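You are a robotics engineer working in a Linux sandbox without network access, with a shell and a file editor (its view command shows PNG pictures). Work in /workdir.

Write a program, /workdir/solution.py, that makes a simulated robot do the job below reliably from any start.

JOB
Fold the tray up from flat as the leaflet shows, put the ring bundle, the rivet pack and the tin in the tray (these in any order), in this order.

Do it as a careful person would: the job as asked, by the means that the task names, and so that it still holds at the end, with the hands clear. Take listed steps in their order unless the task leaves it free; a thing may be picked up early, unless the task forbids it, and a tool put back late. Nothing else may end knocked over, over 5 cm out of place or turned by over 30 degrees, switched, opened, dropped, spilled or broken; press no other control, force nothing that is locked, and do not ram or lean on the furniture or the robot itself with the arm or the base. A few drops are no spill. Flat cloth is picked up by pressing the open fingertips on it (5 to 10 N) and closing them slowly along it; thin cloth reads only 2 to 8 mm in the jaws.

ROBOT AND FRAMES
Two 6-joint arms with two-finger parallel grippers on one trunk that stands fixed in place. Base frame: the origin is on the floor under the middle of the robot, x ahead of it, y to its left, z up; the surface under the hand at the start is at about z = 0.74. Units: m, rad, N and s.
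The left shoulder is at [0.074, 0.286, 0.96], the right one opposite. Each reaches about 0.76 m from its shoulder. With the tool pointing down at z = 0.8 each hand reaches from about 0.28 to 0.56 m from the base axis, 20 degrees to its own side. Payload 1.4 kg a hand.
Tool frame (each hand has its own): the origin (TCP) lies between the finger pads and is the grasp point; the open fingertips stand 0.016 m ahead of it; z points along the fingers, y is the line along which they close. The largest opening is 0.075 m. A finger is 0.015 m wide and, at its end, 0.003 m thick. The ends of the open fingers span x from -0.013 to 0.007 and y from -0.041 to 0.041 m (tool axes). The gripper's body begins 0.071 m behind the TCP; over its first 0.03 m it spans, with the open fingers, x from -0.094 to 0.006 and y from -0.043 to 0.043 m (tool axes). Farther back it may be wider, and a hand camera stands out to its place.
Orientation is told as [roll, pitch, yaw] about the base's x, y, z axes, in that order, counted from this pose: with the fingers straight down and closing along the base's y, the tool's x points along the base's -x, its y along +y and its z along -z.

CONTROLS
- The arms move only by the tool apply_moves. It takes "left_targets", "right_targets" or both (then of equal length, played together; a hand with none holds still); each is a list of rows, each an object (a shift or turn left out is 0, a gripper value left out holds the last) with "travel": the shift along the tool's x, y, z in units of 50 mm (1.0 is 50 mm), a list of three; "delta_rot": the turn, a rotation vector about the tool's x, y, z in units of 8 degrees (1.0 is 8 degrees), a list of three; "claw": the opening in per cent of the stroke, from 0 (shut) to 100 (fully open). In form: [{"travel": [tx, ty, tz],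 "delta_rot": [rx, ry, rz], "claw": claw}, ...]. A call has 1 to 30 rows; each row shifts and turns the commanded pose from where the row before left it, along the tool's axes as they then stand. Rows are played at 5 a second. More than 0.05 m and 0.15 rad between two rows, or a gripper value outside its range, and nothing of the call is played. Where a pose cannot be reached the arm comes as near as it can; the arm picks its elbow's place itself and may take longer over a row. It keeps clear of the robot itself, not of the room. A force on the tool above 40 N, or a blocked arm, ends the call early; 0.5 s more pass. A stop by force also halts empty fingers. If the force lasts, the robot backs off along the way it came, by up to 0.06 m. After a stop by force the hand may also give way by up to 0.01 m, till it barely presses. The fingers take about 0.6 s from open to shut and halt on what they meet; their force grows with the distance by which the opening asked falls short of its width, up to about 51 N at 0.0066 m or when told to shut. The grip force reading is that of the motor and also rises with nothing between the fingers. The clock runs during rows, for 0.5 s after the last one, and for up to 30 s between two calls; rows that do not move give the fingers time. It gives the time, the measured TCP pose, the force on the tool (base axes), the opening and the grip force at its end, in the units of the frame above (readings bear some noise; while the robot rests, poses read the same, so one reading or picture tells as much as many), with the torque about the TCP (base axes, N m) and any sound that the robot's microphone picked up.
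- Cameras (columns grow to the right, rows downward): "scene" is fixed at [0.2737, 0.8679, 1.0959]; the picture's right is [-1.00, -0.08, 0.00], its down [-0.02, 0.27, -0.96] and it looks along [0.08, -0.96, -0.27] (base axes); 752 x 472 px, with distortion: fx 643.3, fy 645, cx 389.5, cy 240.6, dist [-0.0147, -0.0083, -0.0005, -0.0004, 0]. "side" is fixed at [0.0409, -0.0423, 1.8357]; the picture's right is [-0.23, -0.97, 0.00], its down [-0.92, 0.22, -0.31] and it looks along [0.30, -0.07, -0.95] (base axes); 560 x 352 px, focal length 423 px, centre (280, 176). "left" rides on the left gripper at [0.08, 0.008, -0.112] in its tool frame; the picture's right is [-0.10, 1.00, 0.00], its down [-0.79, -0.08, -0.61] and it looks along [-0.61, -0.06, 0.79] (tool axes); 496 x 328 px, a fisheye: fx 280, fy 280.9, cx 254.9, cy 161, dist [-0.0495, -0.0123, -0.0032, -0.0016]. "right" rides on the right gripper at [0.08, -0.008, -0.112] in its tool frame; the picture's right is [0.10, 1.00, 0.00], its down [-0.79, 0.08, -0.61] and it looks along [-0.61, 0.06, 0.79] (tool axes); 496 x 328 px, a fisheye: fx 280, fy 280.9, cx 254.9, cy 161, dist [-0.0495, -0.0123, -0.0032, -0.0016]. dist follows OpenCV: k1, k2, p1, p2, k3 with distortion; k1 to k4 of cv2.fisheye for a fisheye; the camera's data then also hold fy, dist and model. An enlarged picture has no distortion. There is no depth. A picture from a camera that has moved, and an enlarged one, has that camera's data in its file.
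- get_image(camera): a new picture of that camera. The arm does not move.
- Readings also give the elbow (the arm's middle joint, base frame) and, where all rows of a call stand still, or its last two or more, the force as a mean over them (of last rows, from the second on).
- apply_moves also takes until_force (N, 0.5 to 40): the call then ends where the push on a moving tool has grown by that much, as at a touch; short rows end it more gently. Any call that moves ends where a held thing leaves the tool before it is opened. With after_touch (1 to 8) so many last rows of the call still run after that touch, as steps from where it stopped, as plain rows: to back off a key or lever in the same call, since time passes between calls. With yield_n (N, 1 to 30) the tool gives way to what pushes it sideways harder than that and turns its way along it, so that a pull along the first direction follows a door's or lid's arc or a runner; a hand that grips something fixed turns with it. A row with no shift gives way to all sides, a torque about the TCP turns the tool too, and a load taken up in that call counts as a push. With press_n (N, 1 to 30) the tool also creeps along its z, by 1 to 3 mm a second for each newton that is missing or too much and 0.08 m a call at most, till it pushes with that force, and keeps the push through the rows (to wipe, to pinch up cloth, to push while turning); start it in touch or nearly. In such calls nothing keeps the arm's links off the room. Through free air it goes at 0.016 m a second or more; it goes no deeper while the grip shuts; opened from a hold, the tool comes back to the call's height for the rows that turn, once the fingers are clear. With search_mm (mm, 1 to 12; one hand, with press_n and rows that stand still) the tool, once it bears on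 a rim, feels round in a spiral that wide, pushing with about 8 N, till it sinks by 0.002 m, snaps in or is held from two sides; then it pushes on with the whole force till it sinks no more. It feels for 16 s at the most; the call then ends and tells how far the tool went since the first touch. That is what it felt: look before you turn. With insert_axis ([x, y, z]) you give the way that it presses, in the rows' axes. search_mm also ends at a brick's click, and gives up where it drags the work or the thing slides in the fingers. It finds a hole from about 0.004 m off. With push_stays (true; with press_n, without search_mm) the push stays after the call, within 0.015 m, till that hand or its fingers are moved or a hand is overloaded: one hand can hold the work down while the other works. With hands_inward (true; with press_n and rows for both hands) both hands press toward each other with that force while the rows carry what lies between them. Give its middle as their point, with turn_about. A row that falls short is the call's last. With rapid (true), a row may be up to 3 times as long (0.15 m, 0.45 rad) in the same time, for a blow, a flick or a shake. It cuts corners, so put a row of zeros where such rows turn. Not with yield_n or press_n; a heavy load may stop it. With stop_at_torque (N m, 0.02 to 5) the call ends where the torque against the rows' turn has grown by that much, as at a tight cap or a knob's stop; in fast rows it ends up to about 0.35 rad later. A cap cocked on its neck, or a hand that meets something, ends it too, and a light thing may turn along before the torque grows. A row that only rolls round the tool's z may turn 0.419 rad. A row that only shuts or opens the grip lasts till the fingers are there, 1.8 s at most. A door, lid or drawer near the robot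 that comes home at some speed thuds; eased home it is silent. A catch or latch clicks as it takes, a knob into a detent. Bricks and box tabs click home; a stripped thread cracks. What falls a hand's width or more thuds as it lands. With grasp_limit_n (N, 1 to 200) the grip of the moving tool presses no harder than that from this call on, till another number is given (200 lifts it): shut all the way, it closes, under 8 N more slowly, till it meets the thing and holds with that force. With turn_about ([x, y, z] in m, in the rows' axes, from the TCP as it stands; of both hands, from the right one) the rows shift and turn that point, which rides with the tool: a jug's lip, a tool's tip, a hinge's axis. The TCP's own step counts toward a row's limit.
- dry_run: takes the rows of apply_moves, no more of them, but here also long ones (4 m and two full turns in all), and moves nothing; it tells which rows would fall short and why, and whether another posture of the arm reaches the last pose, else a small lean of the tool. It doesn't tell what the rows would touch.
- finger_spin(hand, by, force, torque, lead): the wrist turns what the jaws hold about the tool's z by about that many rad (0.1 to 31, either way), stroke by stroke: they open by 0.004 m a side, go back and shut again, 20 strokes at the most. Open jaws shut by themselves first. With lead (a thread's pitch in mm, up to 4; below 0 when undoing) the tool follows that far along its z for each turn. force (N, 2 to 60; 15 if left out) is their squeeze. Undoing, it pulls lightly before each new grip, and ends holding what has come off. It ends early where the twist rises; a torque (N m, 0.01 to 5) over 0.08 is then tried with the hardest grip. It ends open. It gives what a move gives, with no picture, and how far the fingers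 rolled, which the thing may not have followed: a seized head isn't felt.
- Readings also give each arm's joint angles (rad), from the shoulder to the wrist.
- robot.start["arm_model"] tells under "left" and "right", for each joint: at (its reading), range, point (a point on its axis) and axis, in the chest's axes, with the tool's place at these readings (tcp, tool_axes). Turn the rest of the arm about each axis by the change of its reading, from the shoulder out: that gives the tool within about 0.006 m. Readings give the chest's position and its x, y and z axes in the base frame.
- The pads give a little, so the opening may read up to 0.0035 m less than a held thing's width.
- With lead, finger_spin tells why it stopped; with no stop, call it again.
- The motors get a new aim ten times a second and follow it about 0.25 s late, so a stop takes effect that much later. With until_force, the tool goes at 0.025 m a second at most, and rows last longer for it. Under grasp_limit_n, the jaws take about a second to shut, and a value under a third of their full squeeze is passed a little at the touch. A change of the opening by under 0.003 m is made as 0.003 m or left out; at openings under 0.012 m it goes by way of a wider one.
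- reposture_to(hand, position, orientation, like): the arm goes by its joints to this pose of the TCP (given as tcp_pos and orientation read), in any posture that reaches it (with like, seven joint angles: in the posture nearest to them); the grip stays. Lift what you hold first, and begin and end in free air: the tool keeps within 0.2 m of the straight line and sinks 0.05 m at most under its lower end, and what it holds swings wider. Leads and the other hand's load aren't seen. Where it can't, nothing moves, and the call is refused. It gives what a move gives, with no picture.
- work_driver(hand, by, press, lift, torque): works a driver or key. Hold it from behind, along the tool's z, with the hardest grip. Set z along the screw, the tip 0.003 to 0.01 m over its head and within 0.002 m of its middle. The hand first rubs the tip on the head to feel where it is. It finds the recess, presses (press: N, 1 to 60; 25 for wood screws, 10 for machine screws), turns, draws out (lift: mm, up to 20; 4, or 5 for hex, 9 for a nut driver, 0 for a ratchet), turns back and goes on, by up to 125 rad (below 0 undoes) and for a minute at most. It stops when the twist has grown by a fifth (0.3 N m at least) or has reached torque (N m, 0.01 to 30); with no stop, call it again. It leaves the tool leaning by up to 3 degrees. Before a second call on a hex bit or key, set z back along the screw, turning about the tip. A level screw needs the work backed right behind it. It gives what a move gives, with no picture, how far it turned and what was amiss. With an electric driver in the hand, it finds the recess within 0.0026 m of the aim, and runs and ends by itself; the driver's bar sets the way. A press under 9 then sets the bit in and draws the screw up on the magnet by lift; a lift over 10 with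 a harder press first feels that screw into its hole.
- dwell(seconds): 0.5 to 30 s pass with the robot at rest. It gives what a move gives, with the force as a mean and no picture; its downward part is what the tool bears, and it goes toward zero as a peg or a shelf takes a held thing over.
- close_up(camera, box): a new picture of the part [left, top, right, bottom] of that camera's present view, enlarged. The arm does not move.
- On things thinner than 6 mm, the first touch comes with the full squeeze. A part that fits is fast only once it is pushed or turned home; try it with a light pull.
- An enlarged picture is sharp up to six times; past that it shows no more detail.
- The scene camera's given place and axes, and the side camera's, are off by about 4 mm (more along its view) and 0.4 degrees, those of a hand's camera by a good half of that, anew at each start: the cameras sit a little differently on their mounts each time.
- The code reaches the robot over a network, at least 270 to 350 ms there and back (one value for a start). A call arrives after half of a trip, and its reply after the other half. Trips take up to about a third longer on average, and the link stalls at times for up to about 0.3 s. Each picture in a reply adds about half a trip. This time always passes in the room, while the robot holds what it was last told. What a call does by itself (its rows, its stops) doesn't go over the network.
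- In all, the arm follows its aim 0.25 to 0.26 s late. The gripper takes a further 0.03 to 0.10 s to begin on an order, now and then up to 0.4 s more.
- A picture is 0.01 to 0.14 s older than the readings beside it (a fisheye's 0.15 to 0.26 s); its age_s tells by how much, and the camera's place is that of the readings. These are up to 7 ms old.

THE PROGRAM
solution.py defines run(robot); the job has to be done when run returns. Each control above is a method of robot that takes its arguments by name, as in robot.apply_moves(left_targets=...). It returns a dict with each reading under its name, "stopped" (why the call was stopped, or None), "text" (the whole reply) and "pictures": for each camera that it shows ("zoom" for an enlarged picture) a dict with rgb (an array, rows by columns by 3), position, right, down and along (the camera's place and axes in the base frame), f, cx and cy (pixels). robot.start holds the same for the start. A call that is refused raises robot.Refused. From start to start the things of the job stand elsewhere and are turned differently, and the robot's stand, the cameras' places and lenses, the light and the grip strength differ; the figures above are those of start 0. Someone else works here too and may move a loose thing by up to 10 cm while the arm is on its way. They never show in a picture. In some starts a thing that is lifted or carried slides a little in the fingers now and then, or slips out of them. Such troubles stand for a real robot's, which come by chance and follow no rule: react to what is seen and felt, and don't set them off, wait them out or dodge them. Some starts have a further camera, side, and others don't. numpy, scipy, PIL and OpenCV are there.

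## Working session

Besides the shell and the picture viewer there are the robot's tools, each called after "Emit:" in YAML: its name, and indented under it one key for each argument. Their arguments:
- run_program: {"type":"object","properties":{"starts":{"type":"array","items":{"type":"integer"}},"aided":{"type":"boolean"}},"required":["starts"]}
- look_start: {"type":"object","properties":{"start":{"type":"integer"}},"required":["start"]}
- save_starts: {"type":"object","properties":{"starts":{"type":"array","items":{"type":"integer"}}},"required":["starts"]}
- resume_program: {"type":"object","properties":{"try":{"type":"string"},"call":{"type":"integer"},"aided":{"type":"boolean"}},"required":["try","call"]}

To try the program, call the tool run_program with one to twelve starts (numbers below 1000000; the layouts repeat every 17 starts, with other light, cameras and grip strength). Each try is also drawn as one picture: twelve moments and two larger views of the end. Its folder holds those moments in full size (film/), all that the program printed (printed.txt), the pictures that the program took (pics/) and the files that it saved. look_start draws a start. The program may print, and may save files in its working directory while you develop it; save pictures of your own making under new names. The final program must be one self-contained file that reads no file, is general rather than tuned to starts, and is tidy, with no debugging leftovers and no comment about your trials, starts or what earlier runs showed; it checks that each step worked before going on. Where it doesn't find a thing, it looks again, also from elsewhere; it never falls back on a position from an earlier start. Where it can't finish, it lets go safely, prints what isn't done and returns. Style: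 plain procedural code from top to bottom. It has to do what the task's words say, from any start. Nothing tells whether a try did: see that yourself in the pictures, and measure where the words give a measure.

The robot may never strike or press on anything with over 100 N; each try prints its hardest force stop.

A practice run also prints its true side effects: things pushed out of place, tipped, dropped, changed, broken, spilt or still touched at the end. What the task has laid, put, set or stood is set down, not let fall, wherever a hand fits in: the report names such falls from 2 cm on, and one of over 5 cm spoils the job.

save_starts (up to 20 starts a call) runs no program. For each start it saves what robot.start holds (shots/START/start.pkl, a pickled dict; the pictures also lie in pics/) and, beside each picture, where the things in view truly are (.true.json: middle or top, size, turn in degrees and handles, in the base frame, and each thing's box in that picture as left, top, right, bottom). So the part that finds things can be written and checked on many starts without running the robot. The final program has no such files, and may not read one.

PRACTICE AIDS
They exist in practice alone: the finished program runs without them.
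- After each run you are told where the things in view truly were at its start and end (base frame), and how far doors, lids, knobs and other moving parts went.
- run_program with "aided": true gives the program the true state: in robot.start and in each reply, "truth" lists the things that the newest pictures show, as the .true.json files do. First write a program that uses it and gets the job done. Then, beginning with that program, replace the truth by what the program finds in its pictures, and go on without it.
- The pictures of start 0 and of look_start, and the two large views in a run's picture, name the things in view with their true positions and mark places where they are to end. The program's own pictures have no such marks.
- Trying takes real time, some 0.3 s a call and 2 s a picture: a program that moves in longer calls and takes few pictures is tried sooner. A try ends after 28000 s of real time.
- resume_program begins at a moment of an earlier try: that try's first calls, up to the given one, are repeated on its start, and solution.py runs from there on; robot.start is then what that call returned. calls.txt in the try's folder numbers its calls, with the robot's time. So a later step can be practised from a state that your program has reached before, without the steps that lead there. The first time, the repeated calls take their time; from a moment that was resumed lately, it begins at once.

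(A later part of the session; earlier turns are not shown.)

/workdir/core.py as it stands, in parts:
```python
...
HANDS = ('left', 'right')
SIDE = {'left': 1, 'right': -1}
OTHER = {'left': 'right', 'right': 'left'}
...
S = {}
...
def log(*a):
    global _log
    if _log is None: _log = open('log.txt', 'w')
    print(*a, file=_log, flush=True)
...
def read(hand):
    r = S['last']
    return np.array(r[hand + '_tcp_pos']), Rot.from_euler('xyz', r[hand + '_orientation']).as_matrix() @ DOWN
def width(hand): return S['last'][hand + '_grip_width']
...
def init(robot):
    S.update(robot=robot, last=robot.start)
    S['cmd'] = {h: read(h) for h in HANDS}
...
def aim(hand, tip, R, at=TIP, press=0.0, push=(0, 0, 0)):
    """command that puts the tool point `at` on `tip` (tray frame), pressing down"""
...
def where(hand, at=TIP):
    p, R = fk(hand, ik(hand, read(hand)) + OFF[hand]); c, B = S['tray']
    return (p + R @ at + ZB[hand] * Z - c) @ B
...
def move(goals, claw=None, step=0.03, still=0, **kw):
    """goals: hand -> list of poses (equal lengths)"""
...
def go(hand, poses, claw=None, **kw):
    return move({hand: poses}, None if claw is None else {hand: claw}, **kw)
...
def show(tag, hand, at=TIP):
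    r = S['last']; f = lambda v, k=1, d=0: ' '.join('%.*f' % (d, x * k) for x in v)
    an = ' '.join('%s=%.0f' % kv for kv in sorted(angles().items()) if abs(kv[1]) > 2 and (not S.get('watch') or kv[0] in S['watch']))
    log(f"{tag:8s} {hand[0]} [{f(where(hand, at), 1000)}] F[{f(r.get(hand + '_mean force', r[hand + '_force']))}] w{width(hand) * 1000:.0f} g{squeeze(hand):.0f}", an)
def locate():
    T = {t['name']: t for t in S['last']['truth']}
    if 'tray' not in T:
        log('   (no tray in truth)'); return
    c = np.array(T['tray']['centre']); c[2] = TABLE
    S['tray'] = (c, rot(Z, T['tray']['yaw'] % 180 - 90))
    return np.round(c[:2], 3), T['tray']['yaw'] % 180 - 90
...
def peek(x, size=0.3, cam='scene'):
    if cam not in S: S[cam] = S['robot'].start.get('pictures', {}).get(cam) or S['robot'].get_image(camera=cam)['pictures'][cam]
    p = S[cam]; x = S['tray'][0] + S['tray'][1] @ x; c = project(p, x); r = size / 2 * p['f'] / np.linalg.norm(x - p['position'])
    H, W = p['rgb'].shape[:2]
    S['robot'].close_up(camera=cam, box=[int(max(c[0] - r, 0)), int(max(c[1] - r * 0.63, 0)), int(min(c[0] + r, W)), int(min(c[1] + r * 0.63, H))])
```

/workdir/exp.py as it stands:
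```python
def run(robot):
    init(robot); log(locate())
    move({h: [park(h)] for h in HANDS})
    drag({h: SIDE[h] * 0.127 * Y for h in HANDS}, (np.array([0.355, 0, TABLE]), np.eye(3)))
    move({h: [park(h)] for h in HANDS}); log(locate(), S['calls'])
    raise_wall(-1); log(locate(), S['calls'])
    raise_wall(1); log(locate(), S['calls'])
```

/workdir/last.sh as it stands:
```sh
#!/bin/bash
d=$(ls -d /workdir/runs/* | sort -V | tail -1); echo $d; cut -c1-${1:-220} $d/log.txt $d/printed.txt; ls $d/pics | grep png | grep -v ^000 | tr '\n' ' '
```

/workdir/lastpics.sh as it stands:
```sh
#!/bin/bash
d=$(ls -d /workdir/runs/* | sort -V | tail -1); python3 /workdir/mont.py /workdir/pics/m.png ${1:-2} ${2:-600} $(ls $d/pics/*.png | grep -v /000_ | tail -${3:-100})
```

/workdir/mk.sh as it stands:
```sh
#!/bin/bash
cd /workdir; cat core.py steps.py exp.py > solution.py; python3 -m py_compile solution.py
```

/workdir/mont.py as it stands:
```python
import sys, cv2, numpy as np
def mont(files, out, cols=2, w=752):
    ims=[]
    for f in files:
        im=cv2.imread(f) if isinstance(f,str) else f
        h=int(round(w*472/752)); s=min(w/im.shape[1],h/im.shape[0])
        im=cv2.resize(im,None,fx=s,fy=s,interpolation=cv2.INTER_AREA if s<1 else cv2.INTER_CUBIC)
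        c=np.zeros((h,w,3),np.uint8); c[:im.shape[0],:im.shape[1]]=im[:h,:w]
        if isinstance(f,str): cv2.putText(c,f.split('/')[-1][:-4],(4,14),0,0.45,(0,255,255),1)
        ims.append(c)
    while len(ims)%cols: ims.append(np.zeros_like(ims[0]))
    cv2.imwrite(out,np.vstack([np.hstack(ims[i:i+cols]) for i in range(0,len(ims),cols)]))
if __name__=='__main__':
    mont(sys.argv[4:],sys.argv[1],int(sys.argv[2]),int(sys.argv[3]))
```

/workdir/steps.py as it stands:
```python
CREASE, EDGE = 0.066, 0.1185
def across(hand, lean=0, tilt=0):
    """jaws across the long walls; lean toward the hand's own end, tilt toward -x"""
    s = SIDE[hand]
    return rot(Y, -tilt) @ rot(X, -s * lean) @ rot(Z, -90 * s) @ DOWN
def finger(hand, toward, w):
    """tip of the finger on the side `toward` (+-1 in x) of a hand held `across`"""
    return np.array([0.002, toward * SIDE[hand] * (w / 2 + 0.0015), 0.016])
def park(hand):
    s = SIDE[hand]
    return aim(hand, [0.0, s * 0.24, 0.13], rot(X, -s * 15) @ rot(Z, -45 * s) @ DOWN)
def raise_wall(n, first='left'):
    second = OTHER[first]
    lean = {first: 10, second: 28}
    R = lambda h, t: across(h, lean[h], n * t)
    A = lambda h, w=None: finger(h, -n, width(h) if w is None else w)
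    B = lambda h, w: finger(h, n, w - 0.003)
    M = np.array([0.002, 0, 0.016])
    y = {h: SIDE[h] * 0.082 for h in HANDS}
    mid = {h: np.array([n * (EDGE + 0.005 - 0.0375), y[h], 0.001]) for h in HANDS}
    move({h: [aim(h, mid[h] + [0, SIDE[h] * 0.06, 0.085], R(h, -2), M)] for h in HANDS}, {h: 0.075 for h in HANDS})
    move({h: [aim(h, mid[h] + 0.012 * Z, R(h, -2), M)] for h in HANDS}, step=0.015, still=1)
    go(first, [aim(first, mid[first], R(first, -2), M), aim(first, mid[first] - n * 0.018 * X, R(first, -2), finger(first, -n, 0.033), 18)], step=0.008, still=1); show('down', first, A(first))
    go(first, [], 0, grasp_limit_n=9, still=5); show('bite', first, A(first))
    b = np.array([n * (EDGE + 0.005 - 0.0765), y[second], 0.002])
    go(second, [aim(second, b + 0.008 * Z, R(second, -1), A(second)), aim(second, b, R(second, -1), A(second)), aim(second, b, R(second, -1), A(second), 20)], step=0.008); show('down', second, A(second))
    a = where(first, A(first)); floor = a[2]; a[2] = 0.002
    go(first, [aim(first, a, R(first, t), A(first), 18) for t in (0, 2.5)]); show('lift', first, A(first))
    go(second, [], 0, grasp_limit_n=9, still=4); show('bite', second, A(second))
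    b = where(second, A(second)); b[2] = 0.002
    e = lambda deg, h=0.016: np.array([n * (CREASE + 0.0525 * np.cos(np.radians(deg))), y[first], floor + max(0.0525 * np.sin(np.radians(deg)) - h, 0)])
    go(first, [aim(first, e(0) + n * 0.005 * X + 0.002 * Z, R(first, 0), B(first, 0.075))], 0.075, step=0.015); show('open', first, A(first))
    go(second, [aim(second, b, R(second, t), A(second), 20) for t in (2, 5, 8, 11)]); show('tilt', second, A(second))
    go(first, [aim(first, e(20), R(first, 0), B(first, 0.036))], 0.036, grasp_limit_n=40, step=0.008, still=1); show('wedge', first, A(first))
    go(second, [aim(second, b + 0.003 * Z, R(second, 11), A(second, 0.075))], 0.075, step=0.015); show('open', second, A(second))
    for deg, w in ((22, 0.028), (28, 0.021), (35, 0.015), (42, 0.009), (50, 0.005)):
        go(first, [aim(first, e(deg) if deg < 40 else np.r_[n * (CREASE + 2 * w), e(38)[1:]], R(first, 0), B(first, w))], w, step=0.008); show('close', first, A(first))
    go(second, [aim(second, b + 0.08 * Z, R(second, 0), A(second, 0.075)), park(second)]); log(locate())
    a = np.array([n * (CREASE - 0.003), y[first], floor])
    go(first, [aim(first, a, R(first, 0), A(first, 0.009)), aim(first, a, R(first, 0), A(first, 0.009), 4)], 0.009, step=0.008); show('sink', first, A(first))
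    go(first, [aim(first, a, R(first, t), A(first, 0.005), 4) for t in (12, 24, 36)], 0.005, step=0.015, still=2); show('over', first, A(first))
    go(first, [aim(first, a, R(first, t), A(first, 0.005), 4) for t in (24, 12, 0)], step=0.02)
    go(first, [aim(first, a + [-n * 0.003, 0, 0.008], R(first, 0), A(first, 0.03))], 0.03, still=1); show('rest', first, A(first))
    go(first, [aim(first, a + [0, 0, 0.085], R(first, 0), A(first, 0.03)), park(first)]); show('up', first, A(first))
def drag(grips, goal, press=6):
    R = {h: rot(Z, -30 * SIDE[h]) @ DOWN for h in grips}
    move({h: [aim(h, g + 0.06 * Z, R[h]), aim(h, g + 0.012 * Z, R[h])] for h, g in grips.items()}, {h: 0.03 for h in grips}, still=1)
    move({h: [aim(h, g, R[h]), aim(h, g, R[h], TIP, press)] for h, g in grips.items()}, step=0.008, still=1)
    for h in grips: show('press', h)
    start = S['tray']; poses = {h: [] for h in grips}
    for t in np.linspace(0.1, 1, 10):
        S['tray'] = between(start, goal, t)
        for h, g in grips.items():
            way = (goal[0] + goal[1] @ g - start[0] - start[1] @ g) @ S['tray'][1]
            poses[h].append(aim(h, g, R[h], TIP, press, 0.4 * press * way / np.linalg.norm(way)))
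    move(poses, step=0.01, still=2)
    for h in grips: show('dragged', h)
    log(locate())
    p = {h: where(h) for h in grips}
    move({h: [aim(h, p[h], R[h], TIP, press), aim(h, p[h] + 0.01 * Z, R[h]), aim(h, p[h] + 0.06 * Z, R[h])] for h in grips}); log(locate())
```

```bash
cd /workdir
python3 - <<'E'
s=open('steps.py').read()
i=s.index("    e = lambda deg, h=0.016"); j=s.index("def drag(")
s=s[:i]+'''    F = finger(first, n, 0.072)
    tip = lambda v, z, f=0: aim(first, [n * v, y[first], floor + z], R(first, 0), F, 1e-6, -n * f * X)
    go(first, [tip(EDGE + 0.004, 0.002)], 0.075, step=0.015); show('open', first, F)
    go(second, [aim(second, b, R(second, t), A(second), 20) for t in (2, 5, 8, 11)]); show('tilt', second, A(second))
    go(first, [tip(0.115, 0.002), tip(0.113, 0.003, 4)], step=0.01, still=1); show('push', first, F)
    go(second, [aim(second, b, R(second, 11), A(second, 0.075), 16)], 0.075, step=0.015); show('open', second, A(second))
    go(first, [tip(0.10, 0.012, 4)], step=0.005, still=1); show('rise', first, F)
    go(first, [tip(0.085, 0.022, 3), tip(0.066, 0.028, 3)], step=0.01, still=1); show('90', first, F)
    go(first, [tip(0.052, 0.028, 3)], step=0.01, still=1); show('over', first, F)
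    go(first, [tip(0.046, 0.028, 4)], step=0.01, still=1); show('over', first, F)
    go(first, [tip(0.095, 0.035)], step=0.02); show('back', first, F)
    move({first: [tip(0.095, 0.09), park(first)], second: [aim(second, b + 0.09 * Z, R(second, 0), A(second, 0.075)), park(second)]}); show('up', first, F)
'''+s[j:]
open('steps.py','w').write(s)
open('exp.py','w').write('''def run(robot):
    init(robot); log(locate())
    raise_wall(-1); log(locate(), S['calls'])
    raise_wall(1); log(locate(), S['calls'])
    robot.get_image(camera='scene')
''')
E
./mk.sh; head -12 runs/026_start0/calls.txt | cut -c1-150
```

```text
1 2.2 s apply_moves
2 4.7 s apply_moves
3 6.5 s apply_moves
4 10.2 s apply_moves
5 11.8 s apply_moves
6 13.8 s apply_moves
7 16.3 s apply_moves
8 18.7 s apply_moves
9 21.4 s apply_moves
10 28.1 s apply_moves
11 31.5 s apply_moves
12 32.9 s apply_moves
```

Emit:
resume_program:
  try: "026_start0"
  call: 6
  aided: true

```text
start 0: the program ran to its end; ended at 102 s after 35 calls; force stops 0; side effects: none; picture: runs/027_start0/film.png
truly, at the start (base frame, m): tray middle [0.313, -0.029, 0.741], turned 92.0 degrees; ring bundle middle [0.479, 0.303, 0.761], turned 171.0 degrees; tray inside top [0.309, -0.029, 0.742], turned 92.0 degrees; rivet pack middle [0.542, -0.419, 0.756], turned 128.0 degrees; tin middle [0.258, -0.441, 0.756], turned -117.0 degrees; tray right outer wall middle [0.308, 0.098, 0.741], turned to 0.0 degrees (shut 90.0, open 0.0); tray right back ear middle [0.218, 0.096, 0.741], turned to 0.0 degrees (shut 90.0, open 0.0); tray back wall middle [0.221, -0.032, 0.741], turned to 0.0 degrees (shut 90.0, open 0.0); tray right wall top middle [0.307, 0.126, 0.741], turned to 0.0 degrees (shut 90.0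, open 0.0); tray right inner wall middle [0.306, 0.154, 0.741], turned to 0.0 degrees (shut 90.0, open 0.0); tray right front ear middle [0.399, 0.102, 0.741], turned to 0.0 degrees (shut 90.0, open 0.0); tray front wall middle [0.405, -0.026, 0.741], turned to 0.0 degrees (shut 90.0, open 0.0); tray left wall top middle [0.318, -0.184, 0.741], turned to 0.0 degrees (shut 90.0, open 0.0); tray left outer wall middle [0.317, -0.156, 0.741], turned to 0.0 degrees (shut 90.0, open 0.0); tray left inner wall middle [0.319, -0.212, 0.741], turned to 0.0 degrees (shut 90.0, open 0.0); tray left back ear middle [0.226, -0.16, 0.741], turned to 0.0 degrees (shut 90.0, open 0.0)
truly, at the end (base frame, m): tray middle [0.337, -0.025, 0.741], turned 101.0 degrees; ring bundle middle [0.479, 0.303, 0.761], turned 171.0 degrees; tray inside top [0.333, -0.025, 0.742], turned 101.0 degrees; rivet pack middle [0.542, -0.419, 0.756], turned 128.0 degrees; tin middle [0.258, -0.441, 0.756], turned -117.0 degrees; tray left inner wall middle [0.373, -0.204, 0.741], turned to 0.0 degrees (shut 90.0, open 0.0); tray left wall top middle [0.368, -0.177, 0.741], turned to 0.0 degrees (shut 90.0, open 0.0); tray right inner wall middle [0.301, 0.155, 0.741], turned to -0.0 degrees (shut 90.0, open 0.0); tray left outer wall middle [0.362, -0.149, 0.741], turned to 0.1 degrees (shut 90.0, open 0.0); tray left back ear middle [0.273, -0.168, 0.743], turned to 0.0 degrees (shut 90.0, open 0.0); tray right front ear middle [0.4, 0.118, 0.744], turned to -0.0 degrees (shut 90.0, open 0.0); tray right wall top middle [0.306, 0.128, 0.741], turned to 0.1 degrees (shut 90.0, open 0.0); tray right outer wall middle [0.312, 0.1, 0.741], turned to 0.0 degrees (shut 90.0, open 0.0); tray left front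 ear middle [0.451, -0.132, 0.744], turned to 0.0 degrees (shut 90.0, open 0.0); tray right back ear middle [0.223, 0.083, 0.743], turned to -0.0 degrees (shut 90.0, open 0.0); tray back wall middle [0.247, -0.043, 0.743], turned to 5.5 degrees (shut 90.0, open 0.0)
truly, parts that move: tray right outer wall turns from 90 (shut) to 0 (open) degrees: 0 at the start, 0 to 0 on the way, 0 at the end; tray right back ear turns from 90 (shut) to 0 (open) degrees: 0 at the start, 0 to 0 on the way, -0 at the end; tray back wall turns from 90 (shut) to 0 (open) degrees: 0 at the start, 0 to 18.5 on the way, 5.5 at the end; tray right wall top turns from 90 (shut) to 0 (open) degrees: 0 at the start, 0 to 0.1 on the way, 0.1 at the end; tray right inner wall turns from 90 (shut) to 0 (open) degrees: 0 at the start, 0 to 0 on the way, -0 at the end; tray right front ear turns from 90 (shut) to 0 (open) degrees: 0 at the start, 0 to 0 on the way, -0 at the end; tray front wall turns from 90 (shut) to 0 (open) degrees: 0 at the start, 0 to 20.7 on the way, 7.3 at the end; tray left wall top turns from 90 (shut) to 0 (open) degrees: 0 at the start, 0 to 0 on the way, 0 at the end
```

```bash
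cd /workdir && ./last.sh
```

```text
/workdir/runs/027_start0
(array([0.356, 0.   ]), 3.0)
down     l [-49 85 3] F[2 0 20] w74 g0 
bite     l [-59 85 3] F[-0 0 20] w60 g6 
down     r [-50 -85 1] F[2 1 15] w75 g1 
lift     l [-62 86 3] F[-2 -1 16] w57 g6 bw=3
bite     r [-50 -84 1] F[-0 -1 18] w72 g7 bw=3
open     l [-128 83 7] F[-1 -0 -1] w75 g0 bw=3
tilt     r [-49 -84 2] F[-4 0 18] w69 g8 bw=18
push     l [-110 84 6] F[-4 1 -1] w75 g1 bw=18
open     r [-49 -83 2] F[-3 -1 13] w75 g0 bw=9
rise     l [-78 74 16] F[1 -1 -0] w75 g0 bw=6
90       l [-45 77 33] F[-1 1 -1] w75 g0 bw=6
over     l [-30 78 35] F[-1 0 0] w75 g0 bw=6
over     l [-19 74 36] F[-4 3 1] w75 g0 bw=6
back     l [-93 84 37] F[-2 1 1] w75 g0 bw=6
up       l [-29 217 136] F[-5 -0 0] w75 g0 
(array([ 0.362, -0.009]), -3.0) 17
down     l [45 85 1] F[-2 1 18] w74 g0 
bite     l [47 85 2] F[1 -1 18] w71 g9 
down     r [48 -82 3] F[-3 -1 18] w75 g0 
lift     l [47 85 1] F[2 -2 17] w71 g8 fw=6
bite     r [51 -83 3] F[-1 -0 19] w68 g6 fw=6
open     l [124 82 11] F[-4 3 1] w75 g0 fw=6
tilt     r [50 -83 3] F[1 0 20] w66 g7 fw=20
push     l [109 87 4] F[3 1 1] w75 g1 fw=21
open     r [51 -84 3] F[-5 -2 16] w75 g0 fw=7
rise     l [79 93 4] F[4 0 -1] w75 g0 fw=8
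90       l [42 93 21] F[1 -1 -1] w75 g0 fw=7
over     l [28 92 21] F[2 -0 -1] w75 g0 bw=6 fw=7
over     l [15 93 19] F[1 -1 -0] w75 g0 bw=6 fw=7
back     l [94 82 38] F[-8 4 1] w75 g0 bw=6 fw=7
up       l [24 270 121] F[4 -0 -0] w75 g0 bw=6
(array([ 0.337, -0.025]), 11.0) 34
056_scene.png 
```

```bash
cd /workdir && sed -n 14,18p runs/027_start0/calls.txt; cat > exp.py <<'E'
def run(robot):
    init(robot); log(locate())
    raise_wall(-1)
E
python3 - <<'E'
s=open('/workdir/steps.py').read()
s=s.replace("step=0.01, still=1); show('push', first, F)","step=0.01, still=1); show('push', first, F); peek(np.array([n*0.1,0.08,0.02]),0.12); S['robot'].get_image(camera='left')")
s=s.replace("0.075, step=0.015); show('open', second, A(second))\n","0.075, step=0.015); show('open', second, A(second)); show('open', first, F); peek(np.array([n*0.1,0.08,0.02]),0.12); S['robot'].get_image(camera='left'); return\n")
open('/workdir/steps_t.py','w').write(s)
E
cat core.py steps_t.py exp.py > solution.py
```

```text
14 40.9 s apply_moves
15 42.6 s apply_moves
16 44.5 s apply_moves
17 45.5 s apply_moves
18 47.4 s apply_moves
```

Emit:
resume_program:
  try: "026_start0"
  call: 6
  aided: true

```text
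start 0: the program ran to its end; ended at 49 s after 16 calls; force stops 0; side effects: kit tray is still touched; kit tray back is still touched; picture: runs/028_start0/film.png
truly, at the start (base frame, m): tray middle [0.313, -0.029, 0.741], turned 92.0 degrees; ring bundle middle [0.479, 0.303, 0.761], turned 171.0 degrees; tray inside top [0.309, -0.029, 0.742], turned 92.0 degrees; rivet pack middle [0.542, -0.419, 0.756], turned 128.0 degrees; tin middle [0.258, -0.441, 0.756], turned -117.0 degrees; tray right outer wall middle [0.308, 0.098, 0.741], turned to 0.0 degrees (shut 90.0, open 0.0); tray right back ear middle [0.218, 0.096, 0.741], turned to 0.0 degrees (shut 90.0, open 0.0); tray back wall middle [0.221, -0.032, 0.741], turned to 0.0 degrees (shut 90.0, open 0.0); tray right wall top middle [0.307, 0.126, 0.741], turned to 0.0 degrees (shut 90.0, open 0.0); tray right inner wall middle [0.306, 0.154, 0.741], turned to 0.0 degrees (shut 90.0, open 0.0); tray right front ear middle [0.399, 0.102, 0.741], turned to 0.0 degrees (shut 90.0, open 0.0); tray front wall middle [0.405, -0.026, 0.741], turned to 0.0 degrees (shut 90.0, open 0.0); tray left wall top middle [0.318, -0.184, 0.741], turned to 0.0 degrees (shut 90.0, open 0.0); tray left outer wall middle [0.317, -0.156, 0.741], turned to 0.0 degrees (shut 90.0, open 0.0); tray left inner wall middle [0.319, -0.212, 0.741], turned to 0.0 degrees (shut 90.0, open 0.0); tray left back ear middle [0.226, -0.16, 0.741], turned to 0.0 degrees (shut 90.0, open 0.0)
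truly, at the end (base frame, m): tray middle [0.358, -0.003, 0.741], turned 90.0 degrees; ring bundle middle [0.479, 0.303, 0.761], turned 171.0 degrees; tray inside top [0.354, -0.003, 0.742], turned 90.0 degrees; rivet pack middle [0.542, -0.419, 0.756], turned 128.0 degrees; tin middle [0.258, -0.441, 0.756], turned -117.0 degrees; tray left back ear middle [0.267, -0.13, 0.745], turned to 0.0 degrees (shut 90.0, open 0.0); tray right back ear middle [0.269, 0.125, 0.745], turned to 0.0 degrees (shut 90.0, open 0.0); tray back wall middle [0.267, -0.003, 0.745], turned to 8.7 degrees (shut 90.0, open 0.0); tray left outer wall middle [0.358, -0.13, 0.741], turned to 0.0 degrees (shut 90.0, open 0.0); tray right outer wall middle [0.359, 0.124, 0.741], turned to 0.0 degrees (shut 90.0, open 0.0); tray left wall top middle [0.358, -0.158, 0.741], turned to 0.0 degrees (shut 90.0, open 0.0); tray right wall top middle [0.359, 0.152, 0.741], turned to 0.1 degrees (shut 90.0, open 0.0); tray left inner wall middle [0.357, -0.186, 0.741], turned to 0.0 degrees (shut 90.0, open 0.0); tray right inner wall middle [0.36, 0.18, 0.741], turned to -0.0 degrees (shut 90.0, open 0.0); tray right front ear middle [0.45, 0.124, 0.741], turned to 0.0 degrees (shut 90.0, open 0.0); tray left front ear middle [0.448, -0.131, 0.741], turned to 0.0 degrees (shut 90.0, open 0.0)
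truly, parts that move: tray right outer wall turns from 90 (shut) to 0 (open) degrees: 0 at the start, 0 to 0 on the way, 0 at the end; tray right back ear turns from 90 (shut) to 0 (open) degrees: 0 at the start, 0 to 0 on the way, 0 at the end; tray back wall turns from 90 (shut) to 0 (open) degrees: 0 at the start, 0 to 18.6 on the way, 8.7 at the end; tray right wall top turns from 90 (shut) to 0 (open) degrees: 0 at the start, 0 to 0.1 on the way, 0.1 at the end; tray right inner wall turns from 90 (shut) to 0 (open) degrees: 0 at the start, 0 to 0 on the way, -0 at the end; tray right front ear turns from 90 (shut) to 0 (open) degrees: 0 at the start, 0 to 0 on the way, 0 at the end; tray front wall turns from 90 (shut) to 0 (open) degrees: 0 at the start, 0 to 0 on the way, 0 at the end; tray left wall top turns from 90 (shut) to 0 (open) degrees: 0 at the start, 0 to 0 on the way, 0 at the end
```

```bash
cd /workdir && ./last.sh; ./lastpics.sh 2 600 4
```

```text
/workdir/runs/028_start0
(array([0.356, 0.   ]), 3.0)
down     l [-49 84 3] F[0 1 19] w74 g0 
bite     l [-61 85 3] F[-2 0 20] w57 g12 
down     r [-49 -86 1] F[1 0 17] w75 g0 
lift     l [-61 85 3] F[-2 -1 17] w57 g11 bw=3
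bite     r [-51 -86 1] F[0 -0 18] w70 g7 bw=3
open     l [-126 82 7] F[2 -3 -2] w75 g0 bw=3
tilt     r [-51 -85 2] F[-3 -0 17] w68 g8 bw=19
push     l [-110 84 7] F[-4 2 -0] w75 g1 bw=18
open     r [-50 -83 2] F[-0 0 15] w75 g0 bw=9
open     l [-107 85 6] F[-4 1 -0] w75 g1 bw=9
025_scene.png 026_zoom.png 027_left.png 029_zoom.png 030_left.png 
```

View /workdir/pics/m.png

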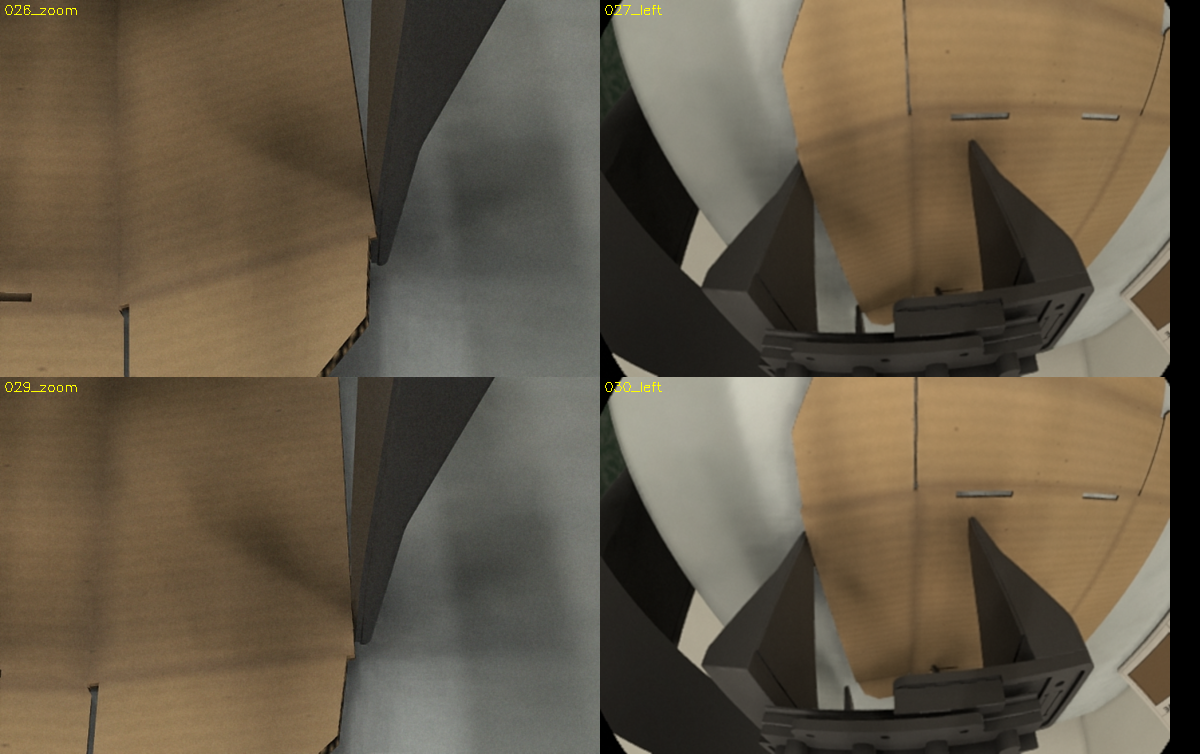

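```bash
cd /workdir
python3 - <<'E'
s=open('steps.py').read()
i=s.index("def raise_wall"); j=s.index("def drag(")
s=s[:i]+'''def raise_wall(n, first='left'):
    second = OTHER[first]
    lean = {first: 10, second: 28}
    R = lambda h, t: across(h, lean[h], n * t)
    A = lambda h, w=None: finger(h, -n, width(h) if w is None else w)
    spot = lambda h, v, z=0.002: np.array([n * v, SIDE[h] * 0.082, z])
    M = np.array([0.002, 0, 0.016])
    V = EDGE + 0.005 - 0.0765
    def down(h, v, press, t=0):
        go(h, [aim(h, spot(h, v, 0.01), R(h, t), A(h, 0.075)), aim(h, spot(h, v), R(h, t), A(h, 0.075)), aim(h, spot(h, v), R(h, t), A(h, 0.075), press)], step=0.012); show('down', h, A(h))
    def bite(h):
        go(h, [], 0, grasp_limit_n=9, still=4); show('bite', h, A(h))
    def tilt(h, angles):
        a = where(h, A(h)); a[2] = 0.002
        go(h, [aim(h, a, R(h, t), A(h, w), 19) for t, w in angles]); show('tilt', h, A(h))
    def release(h, t, v=V):
        a = where(h, A(h)); a[2] = 0.004
        go(h, [aim(h, a, R(h, t), A(h, 0.075)), aim(h, spot(h, v, 0.008), R(h, 0), A(h, 0.075))], 0.075, step=0.02); show('open', h, A(h))
    move({h: [aim(h, spot(h, V, 0.085) + SIDE[h] * 0.06 * Y, R(h, -2), A(h, 0.075))] for h in HANDS}, {h: 0.075 for h in HANDS})
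    move({h: [aim(h, spot(h, V, 0.014), R(h, -2), A(h, 0.075))] for h in HANDS}, step=0.015, still=1)
    m = spot(first, V + 0.039, 0.001)
    go(first, [aim(first, m, R(first, -2), M), aim(first, m - n * 0.018 * X, R(first, -2), A(first, 0.033), 18)], step=0.008, still=1); show('down', first, A(first))
    bite(first)
    down(second, V, 20, -1)
    w = width(first); tilt(first, [(0, w), (2.5, w)])
    bite(second)
    release(first, 2.5)
    w = width(second); tilt(second, [(3, w), (6, w), (9, w - 0.002), (12, w - 0.003)])
    down(first, V, 19)
    bite(first)
    release(second, 12, V + 0.008)
    w = width(first); tilt(first, [(5, w - 0.001), (10, w - 0.003), (15, w - 0.005), (20, w - 0.007), (25, w - 0.009)])
    a = spot(second, V + 0.008)
    down(second, V + 0.008, 10)
    go(second, [aim(second, a, R(second, 0), A(second, 0.036), 10)], 0.036, grasp_limit_n=25, step=0.01, still=1); show('close', second, A(second))
    a = where(first, A(first)); a[2] = 0.004
    go(first, [aim(first, a, R(first, 25), A(first, 0.075)), aim(first, spot(first, V - 0.005, 0.085), R(first, 0), A(first, 0.075)), park(first)], 0.075); log(locate())
    a = spot(second, CREASE - 0.004)
    go(second, [aim(second, a, R(second, 0), A(second, 0.006), 6)], 0.006, step=0.01, still=2); show('close', second, A(second))
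    go(second, [aim(second, a, R(second, t), A(second, 0.006), 6) for t in (12, 24, 36)], step=0.015, still=2); show('over', second, A(second))
    go(second, [aim(second, a, R(second, t), A(second, 0.006), 6) for t in (24, 12, 0)], step=0.02)
    go(second, [aim(second, a + [-n * 0.003, 0, 0.008], R(second, 0), A(second, 0.04))], 0.04, still=1); show('rest', second, A(second))
    go(second, [aim(second, a + [0, 0, 0.085], R(second, 0), A(second, 0.04)), park(second)]); show('up', second, A(second))
'''+s[j:]
open('steps.py','w').write(s)
open('exp.py','w').write('''def run(robot):
    init(robot); log(locate())
    raise_wall(-1); log(locate(), S['calls'])
    raise_wall(1); log(locate(), S['calls'])
    robot.get_image(camera='scene')
''')
E
./mk.sh
```

```text
(no output)
```

Emit:
resume_program:
  try: "026_start0"
  call: 6
  aided: true

```text
start 0: the program ran to its end; ended at 134 s after 43 calls; force stops 0; side effects: none; picture: runs/029_start0/film.png
truly, at the start (base frame, m): tray middle [0.313, -0.029, 0.741], turned 92.0 degrees; ring bundle middle [0.479, 0.303, 0.761], turned 171.0 degrees; tray inside top [0.309, -0.029, 0.742], turned 92.0 degrees; rivet pack middle [0.542, -0.419, 0.756], turned 128.0 degrees; tin middle [0.258, -0.441, 0.756], turned -117.0 degrees; tray right outer wall middle [0.308, 0.098, 0.741], turned to 0.0 degrees (shut 90.0, open 0.0); tray right back ear middle [0.218, 0.096, 0.741], turned to 0.0 degrees (shut 90.0, open 0.0); tray back wall middle [0.221, -0.032, 0.741], turned to 0.0 degrees (shut 90.0, open 0.0); tray right wall top middle [0.307, 0.126, 0.741], turned to 0.0 degrees (shut 90.0, open 0.0); tray right inner wall middle [0.306, 0.154, 0.741], turned to 0.0 degrees (shut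 90.0, open 0.0); tray right front ear middle [0.399, 0.102, 0.741], turned to 0.0 degrees (shut 90.0, open 0.0); tray front wall middle [0.405, -0.026, 0.741], turned to 0.0 degrees (shut 90.0, open 0.0); tray left wall top middle [0.318, -0.184, 0.741], turned to 0.0 degrees (shut 90.0, open 0.0); tray left outer wall middle [0.317, -0.156, 0.741], turned to 0.0 degrees (shut 90.0, open 0.0); tray left inner wall middle [0.319, -0.212, 0.741], turned to 0.0 degrees (shut 90.0, open 0.0); tray left back ear middle [0.226, -0.16, 0.741], turned to 0.0 degrees (shut 90.0, open 0.0)
truly, at the end (base frame, m): tray middle [0.356, -0.002, 0.741], turned 91.0 degrees; ring bundle middle [0.479, 0.303, 0.761], turned 171.0 degrees; tray inside top [0.352, -0.002, 0.742], turned 91.0 degrees; rivet pack middle [0.542, -0.419, 0.756], turned 128.0 degrees; tin middle [0.258, -0.441, 0.756], turned -117.0 degrees; tray right inner wall middle [0.353, 0.181, 0.741], turned to -0.0 degrees (shut 90.0, open 0.0); tray left inner wall middle [0.358, -0.185, 0.741], turned to -0.0 degrees (shut 90.0, open 0.0); tray right wall top middle [0.353, 0.153, 0.741], turned to 0.1 degrees (shut 90.0, open 0.0); tray left wall top middle [0.358, -0.158, 0.741], turned to 0.0 degrees (shut 90.0, open 0.0); tray right front ear middle [0.431, 0.127, 0.763], turned to 0.1 degrees (shut 90.0, open 0.0); tray right outer wall middle [0.354, 0.125, 0.741], turned to 0.0 degrees (shut 90.0, open 0.0); tray left back ear middle [0.28, -0.131, 0.763], turned to -0.0 degrees (shut 90.0, open 0.0); tray left outer wall middle [0.358, -0.129, 0.741], turned to 0.0 degrees (shut 90.0, open 0.0); tray left front ear middle [0.435, -0.129, 0.763], turned to 0.1 degrees (shut 90.0, open 0.0); tray right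 back ear middle [0.276, 0.124, 0.763], turned to -0.0 degrees (shut 90.0, open 0.0); tray front wall middle [0.434, -0.001, 0.764], turned to 62.0 degrees (shut 90.0, open 0.0)
truly, parts that move: tray right outer wall turns from 90 (shut) to 0 (open) degrees: 0 at the start, 0 to 0.3 on the way, 0 at the end; tray right back ear turns from 90 (shut) to 0 (open) degrees: 0 at the start, 0 to 0 on the way, -0 at the end; tray back wall turns from 90 (shut) to 0 (open) degrees: 0 at the start, 0 to 118.2 on the way, 61.3 at the end; tray right wall top turns from 90 (shut) to 0 (open) degrees: 0 at the start, 0 to 0.1 on the way, 0.1 at the end; tray right inner wall turns from 90 (shut) to 0 (open) degrees: 0 at the start, 0 to 0 on the way, -0 at the end; tray right front ear turns from 90 (shut) to 0 (open) degrees: 0 at the start, 0 to 0.1 on the way, 0.1 at the end; tray front wall turns from 90 (shut) to 0 (open) degrees: 0 at the start, 0 to 117.6 on the way, 62 at the end; tray left wall top turns from 90 (shut) to 0 (open) degrees: 0 at the start, 0 to 0 on the way, 0 at the end
```

```bash
cd /workdir && ./last.sh
```

```text
/workdir/runs/029_start0
(array([0.356, 0.   ]), 3.0)
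down     l [-49 85 4] F[2 0 20] w74 g0 
bite     l [-58 85 3] F[-0 1 20] w60 g7 
down     r [-49 -85 1] F[-1 -0 18] w75 g0 
tilt     l [-59 87 3] F[-2 -0 18] w60 g6 bw=3
bite     r [-51 -85 1] F[0 1 17] w71 g6 bw=3
open     l [-49 85 8] F[2 -3 -1] w75 g0 bw=3
tilt     r [-50 -84 2] F[-5 1 18] w68 g7 bw=20
down     l [-50 85 2] F[-1 -0 20] w75 g0 bw=20
bite     l [-51 85 2] F[-0 0 19] w65 g6 bw=20
open     r [-53 -78 10] F[0 1 -0] w75 g0 bw=20
tilt     l [-55 85 3] F[-4 -0 19] w55 g5 bw=51
down     r [-57 -83 3] F[0 -1 11] w75 g0 bw=45
close    r [-61 -84 3] F[0 0 10] w38 g5 bw=47
(array([0.357, 0.   ]), 3.0)
   STOP stopped in row 5 (right hand): the held thing left the tool; the commanded pose is now the measured one
close    r [-62 -81 4] F[-1 -0 5] w6 g2 bw=83
over     r [-59 -82 4] F[-5 -1 9] w6 g1 bw=118
rest     r [-63 -84 7] F[1 -0 -2] w40 g0 bw=62
up       r [13 -256 125] F[2 1 0] w40 g0 bw=62
(array([ 0.363, -0.002]), 0.0) 21
down     l [46 87 2] F[2 -0 18] w74 g0 
bite     l [48 88 1] F[-1 0 18] w70 g6 
down     r [47 -87 3] F[-5 -2 23] w75 g0 
tilt     l [50 88 1] F[2 -1 18] w68 g8 fw=7
bite     r [49 -87 3] F[-3 -1 22] w71 g6 fw=7
open     l [46 87 9] F[-8 4 1] w75 g0 fw=7
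tilt     r [52 -88 3] F[0 -1 21] w65 g8 fw=24
down     l [48 88 1] F[-1 -1 19] w75 g0 fw=24
bite     l [48 88 1] F[0 -1 19] w67 g9 fw=24
open     r [52 -83 8] F[-5 -1 1] w75 g0 fw=24
tilt     l [51 89 1] F[2 -2 14] w55 g3 fw=57
down     r [53 -85 4] F[-1 0 12] w75 g0 fw=51
close    r [52 -83 4] F[-5 -2 11] w44 g0 fw=51
(array([ 0.356, -0.003]), 1.0)
close    r [65 -83 5] F[1 -0 7] w6 g2 bw=61 fw=83
over     r [62 -84 5] F[-1 -1 10] w6 g4 bw=61 fw=118
rest     r [56 -83 10] F[-2 -1 1] w40 g0 bw=61 fw=62
up       r [-17 -227 134] F[-2 2 -1] w40 g0 fw=62
(array([ 0.356, -0.002]), 1.0) 42
070_scene.png 
```

```bash
cd /workdir
cp steps.py steps_029.py; ls runs/029_start0/pics | tail -3; tail -3 runs/029_start0/calls.txt
```

```text
070_scene.json
070_scene.png
47 130.3 s apply_moves
48 133.2 s apply_moves
49 133.5 s get_image
```

View /workdir/runs/029_start0/pics/070_scene.png

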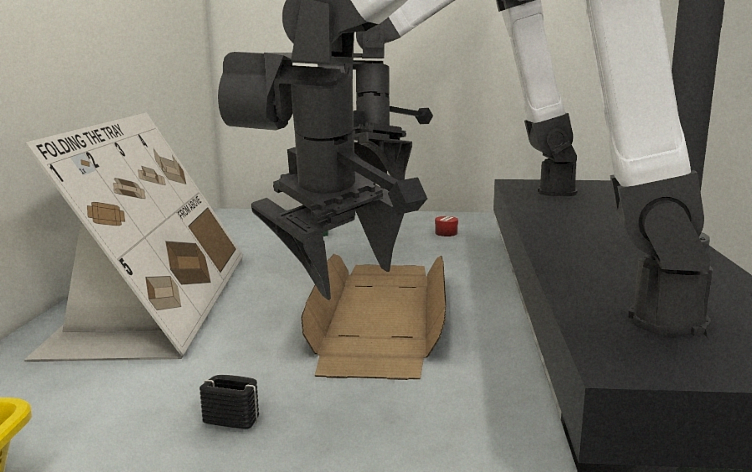

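```bash
cd /workdir && cat >> steps.py <<'E'
def hold(hand, n, u=0.04):
    """pinch long wall n upright"""
    R = across(hand, 15); A = lambda w: finger(hand, -n, w)
    a = lambda v, z=0.002: np.array([n * v, SIDE[hand] * u, z])
    go(hand, [aim(hand, a(0.04, 0.085) + SIDE[hand] * 0.025 * Y, R, A(0.075))], 0.075)
    go(hand, [aim(hand, a(0.04, 0.012), R, A(0.075)), aim(hand, a(0.052, 0.005), R, A(0.075))], step=0.015, still=1); show('down', hand, A(0.075))
    go(hand, [aim(hand, a(0.056), R, A(0.04), 5)], 0.04, grasp_limit_n=25, step=0.01)
    go(hand, [aim(hand, a(CREASE - 0.003), R, A(0.002), 5)], 0.0, step=0.01, still=2); show('hold', hand, A(0.002)); log(locate())
    S['hold'] = (a(CREASE - 0.003), R, A(0.002))
def let_go(hand, n):
    a, R, _ = S['hold']; A = finger(hand, -n, 0.05)
    go(hand, [aim(hand, a + [-n * 0.006, 0, 0.004], R, A)], 0.05, step=0.01, still=1)
    go(hand, [aim(hand, a + [-n * 0.006, SIDE[hand] * 0.02, 0.085], R, A)]); log(locate())
def turn_ear(hand, n):
    R = across(hand, 25); s = SIDE[hand]
    p = lambda u, v, z=0.024: aim(hand, [n * v, s * u, z], R)
    go(hand, [p(0.17, 0.094, 0.1)], 0.0)
    go(hand, [p(0.143, 0.094)], step=0.02); show('out', hand)
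    go(hand, [p(0.14, 0.055), p(0.125, 0.035)], step=0.012); show('mid', hand)
    go(hand, [p(0.088, 0.034)], step=0.01, still=2); show('in', hand)
    go(hand, [p(0.15, 0.03, 0.03), p(0.17, 0.03, 0.1)], step=0.02); show('off', hand)
E
cat > exp.py <<'E'
def run(robot):
    init(robot); log(locate())
    for holder, order in (('left', (1, -1)), ('right', (1, -1))):
        for n in order:
            hold(holder, n); turn_ear(OTHER[holder], n); let_go(holder, n)
        move({h: [park(h)] for h in HANDS}); log('calls', S['calls'])
    robot.get_image(camera='scene')
E
./mk.sh
```

```text
(no output)
```

Emit:
resume_program:
  try: "029_start0"
  call: 48
  aided: true

```text
start 0: the program ran to its end; ended at 226 s after 47 calls; force stops 0; side effects: none; picture: runs/030_start0/film.png
truly, at the start (base frame, m): tray middle [0.313, -0.029, 0.741], turned 92.0 degrees; ring bundle middle [0.479, 0.303, 0.761], turned 171.0 degrees; tray inside top [0.309, -0.029, 0.742], turned 92.0 degrees; rivet pack middle [0.542, -0.419, 0.756], turned 128.0 degrees; tin middle [0.258, -0.441, 0.756], turned -117.0 degrees; tray right outer wall middle [0.308, 0.098, 0.741], turned to 0.0 degrees (shut 90.0, open 0.0); tray right back ear middle [0.218, 0.096, 0.741], turned to 0.0 degrees (shut 90.0, open 0.0); tray back wall middle [0.221, -0.032, 0.741], turned to 0.0 degrees (shut 90.0, open 0.0); tray right wall top middle [0.307, 0.126, 0.741], turned to 0.0 degrees (shut 90.0, open 0.0); tray right inner wall middle [0.306, 0.154, 0.741], turned to 0.0 degrees (shut 90.0, open 0.0); tray right front ear middle [0.399, 0.102, 0.741], turned to 0.0 degrees (shut 90.0, open 0.0); tray front wall middle [0.405, -0.026, 0.741], turned to 0.0 degrees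 (shut 90.0, open 0.0); tray left wall top middle [0.318, -0.184, 0.741], turned to 0.0 degrees (shut 90.0, open 0.0); tray left outer wall middle [0.317, -0.156, 0.741], turned to 0.0 degrees (shut 90.0, open 0.0); tray left inner wall middle [0.319, -0.212, 0.741], turned to 0.0 degrees (shut 90.0, open 0.0); tray left back ear middle [0.226, -0.16, 0.741], turned to 0.0 degrees (shut 90.0, open 0.0)
truly, at the end (base frame, m): tray middle [0.36, 0.0, 0.741], turned 91.0 degrees; ring bundle middle [0.479, 0.303, 0.761], turned 171.0 degrees; tray inside top [0.356, 0.0, 0.742], turned 91.0 degrees; rivet pack middle [0.542, -0.419, 0.756], turned 128.0 degrees; tin middle [0.258, -0.441, 0.756], turned -117.0 degrees; tray right inner wall middle [0.356, 0.183, 0.741], turned to -0.0 degrees (shut 90.0, open 0.0); tray left inner wall middle [0.364, -0.183, 0.741], turned to 0.0 degrees (shut 90.0, open 0.0); tray right wall top middle [0.356, 0.156, 0.741], turned to 0.0 degrees (shut 90.0, open 0.0); tray left wall top middle [0.363, -0.155, 0.741], turned to 0.1 degrees (shut 90.0, open 0.0); tray right front ear middle [0.411, 0.111, 0.775], turned to 68.4 degrees (shut 90.0, open 0.0); tray right back ear middle [0.304, 0.108, 0.775], turned to 69.4 degrees (shut 90.0, open 0.0); tray left back ear middle [0.308, -0.112, 0.775], turned to 64.6 degrees (shut 90.0, open 0.0); tray left front ear middle [0.417, -0.11, 0.775], turned to 62.1 degrees (shut 90.0, open 0.0); tray right outer wall middle [0.357, 0.127, 0.741], turned to 0.0 degrees (shut 90.0, open 0.0); tray left outer wall middle [0.363, -0.127, 0.741], turned to 0.0 degrees (shut 90.0, open 0.0); tray back wall middle [0.282, -0.001, 0.764], turned to 62.4 degrees (shut 90.0, open 0.0)
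truly, parts that move: tray right outer wall turns from 90 (shut) to 0 (open) degrees: 0 at the start, 0 to 0.3 on the way, 0 at the end; tray right back ear turns from 90 (shut) to 0 (open) degrees: 0 at the start, 0 to 134.1 on the way, 69.4 at the end; tray back wall turns from 90 (shut) to 0 (open) degrees: 0 at the start, 0 to 118.2 on the way, 62.4 at the end; tray right wall top turns from 90 (shut) to 0 (open) degrees: 0 at the start, 0 to 0.1 on the way, 0 at the end; tray right inner wall turns from 90 (shut) to 0 (open) degrees: 0 at the start, 0 to 0 on the way, -0 at the end; tray right front ear turns from 90 (shut) to 0 (open) degrees: 0 at the start, 0 to 132.3 on the way, 68.4 at the end; tray front wall turns from 90 (shut) to 0 (open) degrees: 0 at the start, 0 to 117.6 on the way, 61.8 at the end; tray left wall top turns from 90 (shut) to 0 (open) degrees: 0 at the start, 0 to 0.1 on the way, 0.1 at the end
```

```bash
cd /workdir && ./last.sh; ./lastpics.sh 1 752 1
```

```text
/workdir/runs/030_start0
(array([ 0.356, -0.002]), 1.0)
down     l [54 36 8] F[-3 0 2] w75 g0 bw=61 fw=62
hold     l [65 39 4] F[2 -1 3] w1 g51 bw=61 fw=90
(array([ 0.357, -0.003]), 2.0)
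out      r [94 -144 24] F[-3 -1 1] w0 g25 bw=61 fw=90
mid      r [41 -125 22] F[4 0 -1] w0 g25 bw=61 fw=90 lfe=64
in       r [35 -93 23] F[-2 -2 2] w0 g25 bw=61 fw=90 lfe=122
off      r [28 -172 94] F[-1 1 -1] w0 g25 bw=61 fw=90 lfe=63
(array([ 0.352, -0.004]), 3.0)
down     l [-50 35 10] F[0 0 2] w75 g0 bw=61 fw=62 lfe=63
hold     l [-65 38 4] F[-2 1 4] w10 g1 bw=78 fw=62 lfe=63
(array([ 0.354, -0.003]), 4.0)
out      r [-93 -141 24] F[-1 -0 2] w0 g25 bw=90 fw=62 lfe=62
mid      r [-42 -125 21] F[-4 -1 2] w0 g25 bw=90 fw=62 lbe=69 lfe=62
in       r [-39 -92 22] F[-2 -2 1] w0 g25 bw=90 fw=62 lbe=126 lfe=62
off      r [-32 -171 96] F[-0 -0 -1] w0 g25 bw=90 fw=62 lbe=65 lfe=62
(array([ 0.356, -0.004]), 3.0)
calls 23
down     r [50 -40 6] F[-3 -2 1] w75 g0 bw=62 fw=62 lbe=65 lfe=62
hold     r [66 -40 6] F[2 0 6] w9 g2 bw=62 fw=87 lbe=65 lfe=62
(array([ 0.36 , -0.004]), 3.0)
out      l [95 139 28] F[-4 2 3] w0 g26 bw=62 fw=90 lbe=65 lfe=62
mid      l [43 124 26] F[3 0 0] w0 g25 bw=62 fw=90 lbe=65 lfe=62 rfe=68
in       l [37 88 27] F[-3 2 1] w0 g25 bw=62 fw=90 lbe=65 lfe=62 rfe=132
off      l [31 168 100] F[-0 -1 -1] w0 g26 bw=62 fw=90 lbe=65 lfe=62 rfe=69
(array([ 0.353, -0.002]), 2.0)
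down     r [-50 -41 5] F[0 -2 1] w75 g0 bw=62 lbe=65 lfe=62 rfe=69
hold     r [-63 -40 3] F[-2 -0 7] w6 g3 bw=88 fw=62 lbe=65 lfe=62 rfe=68
(array([ 0.352, -0.001]), 1.0)
out      l [-93 139 27] F[-0 2 4] w0 g25 bw=90 fw=62 lbe=65 lfe=62 rfe=68
mid      l [-40 125 26] F[-2 1 0] w0 g25 bw=90 fw=62 lbe=65 lfe=62 rbe=66 rfe=68
in       l [-35 89 27] F[-2 2 1] w0 g26 bw=90 fw=62 lbe=65 lfe=62 rbe=134 rfe=68
off      l [-29 167 99] F[3 -1 -2] w0 g25 bw=90 fw=62 lbe=65 lfe=62 rbe=70 rfe=68
(array([0.36, 0.  ]), 1.0)
calls 46
126_scene.png 
```

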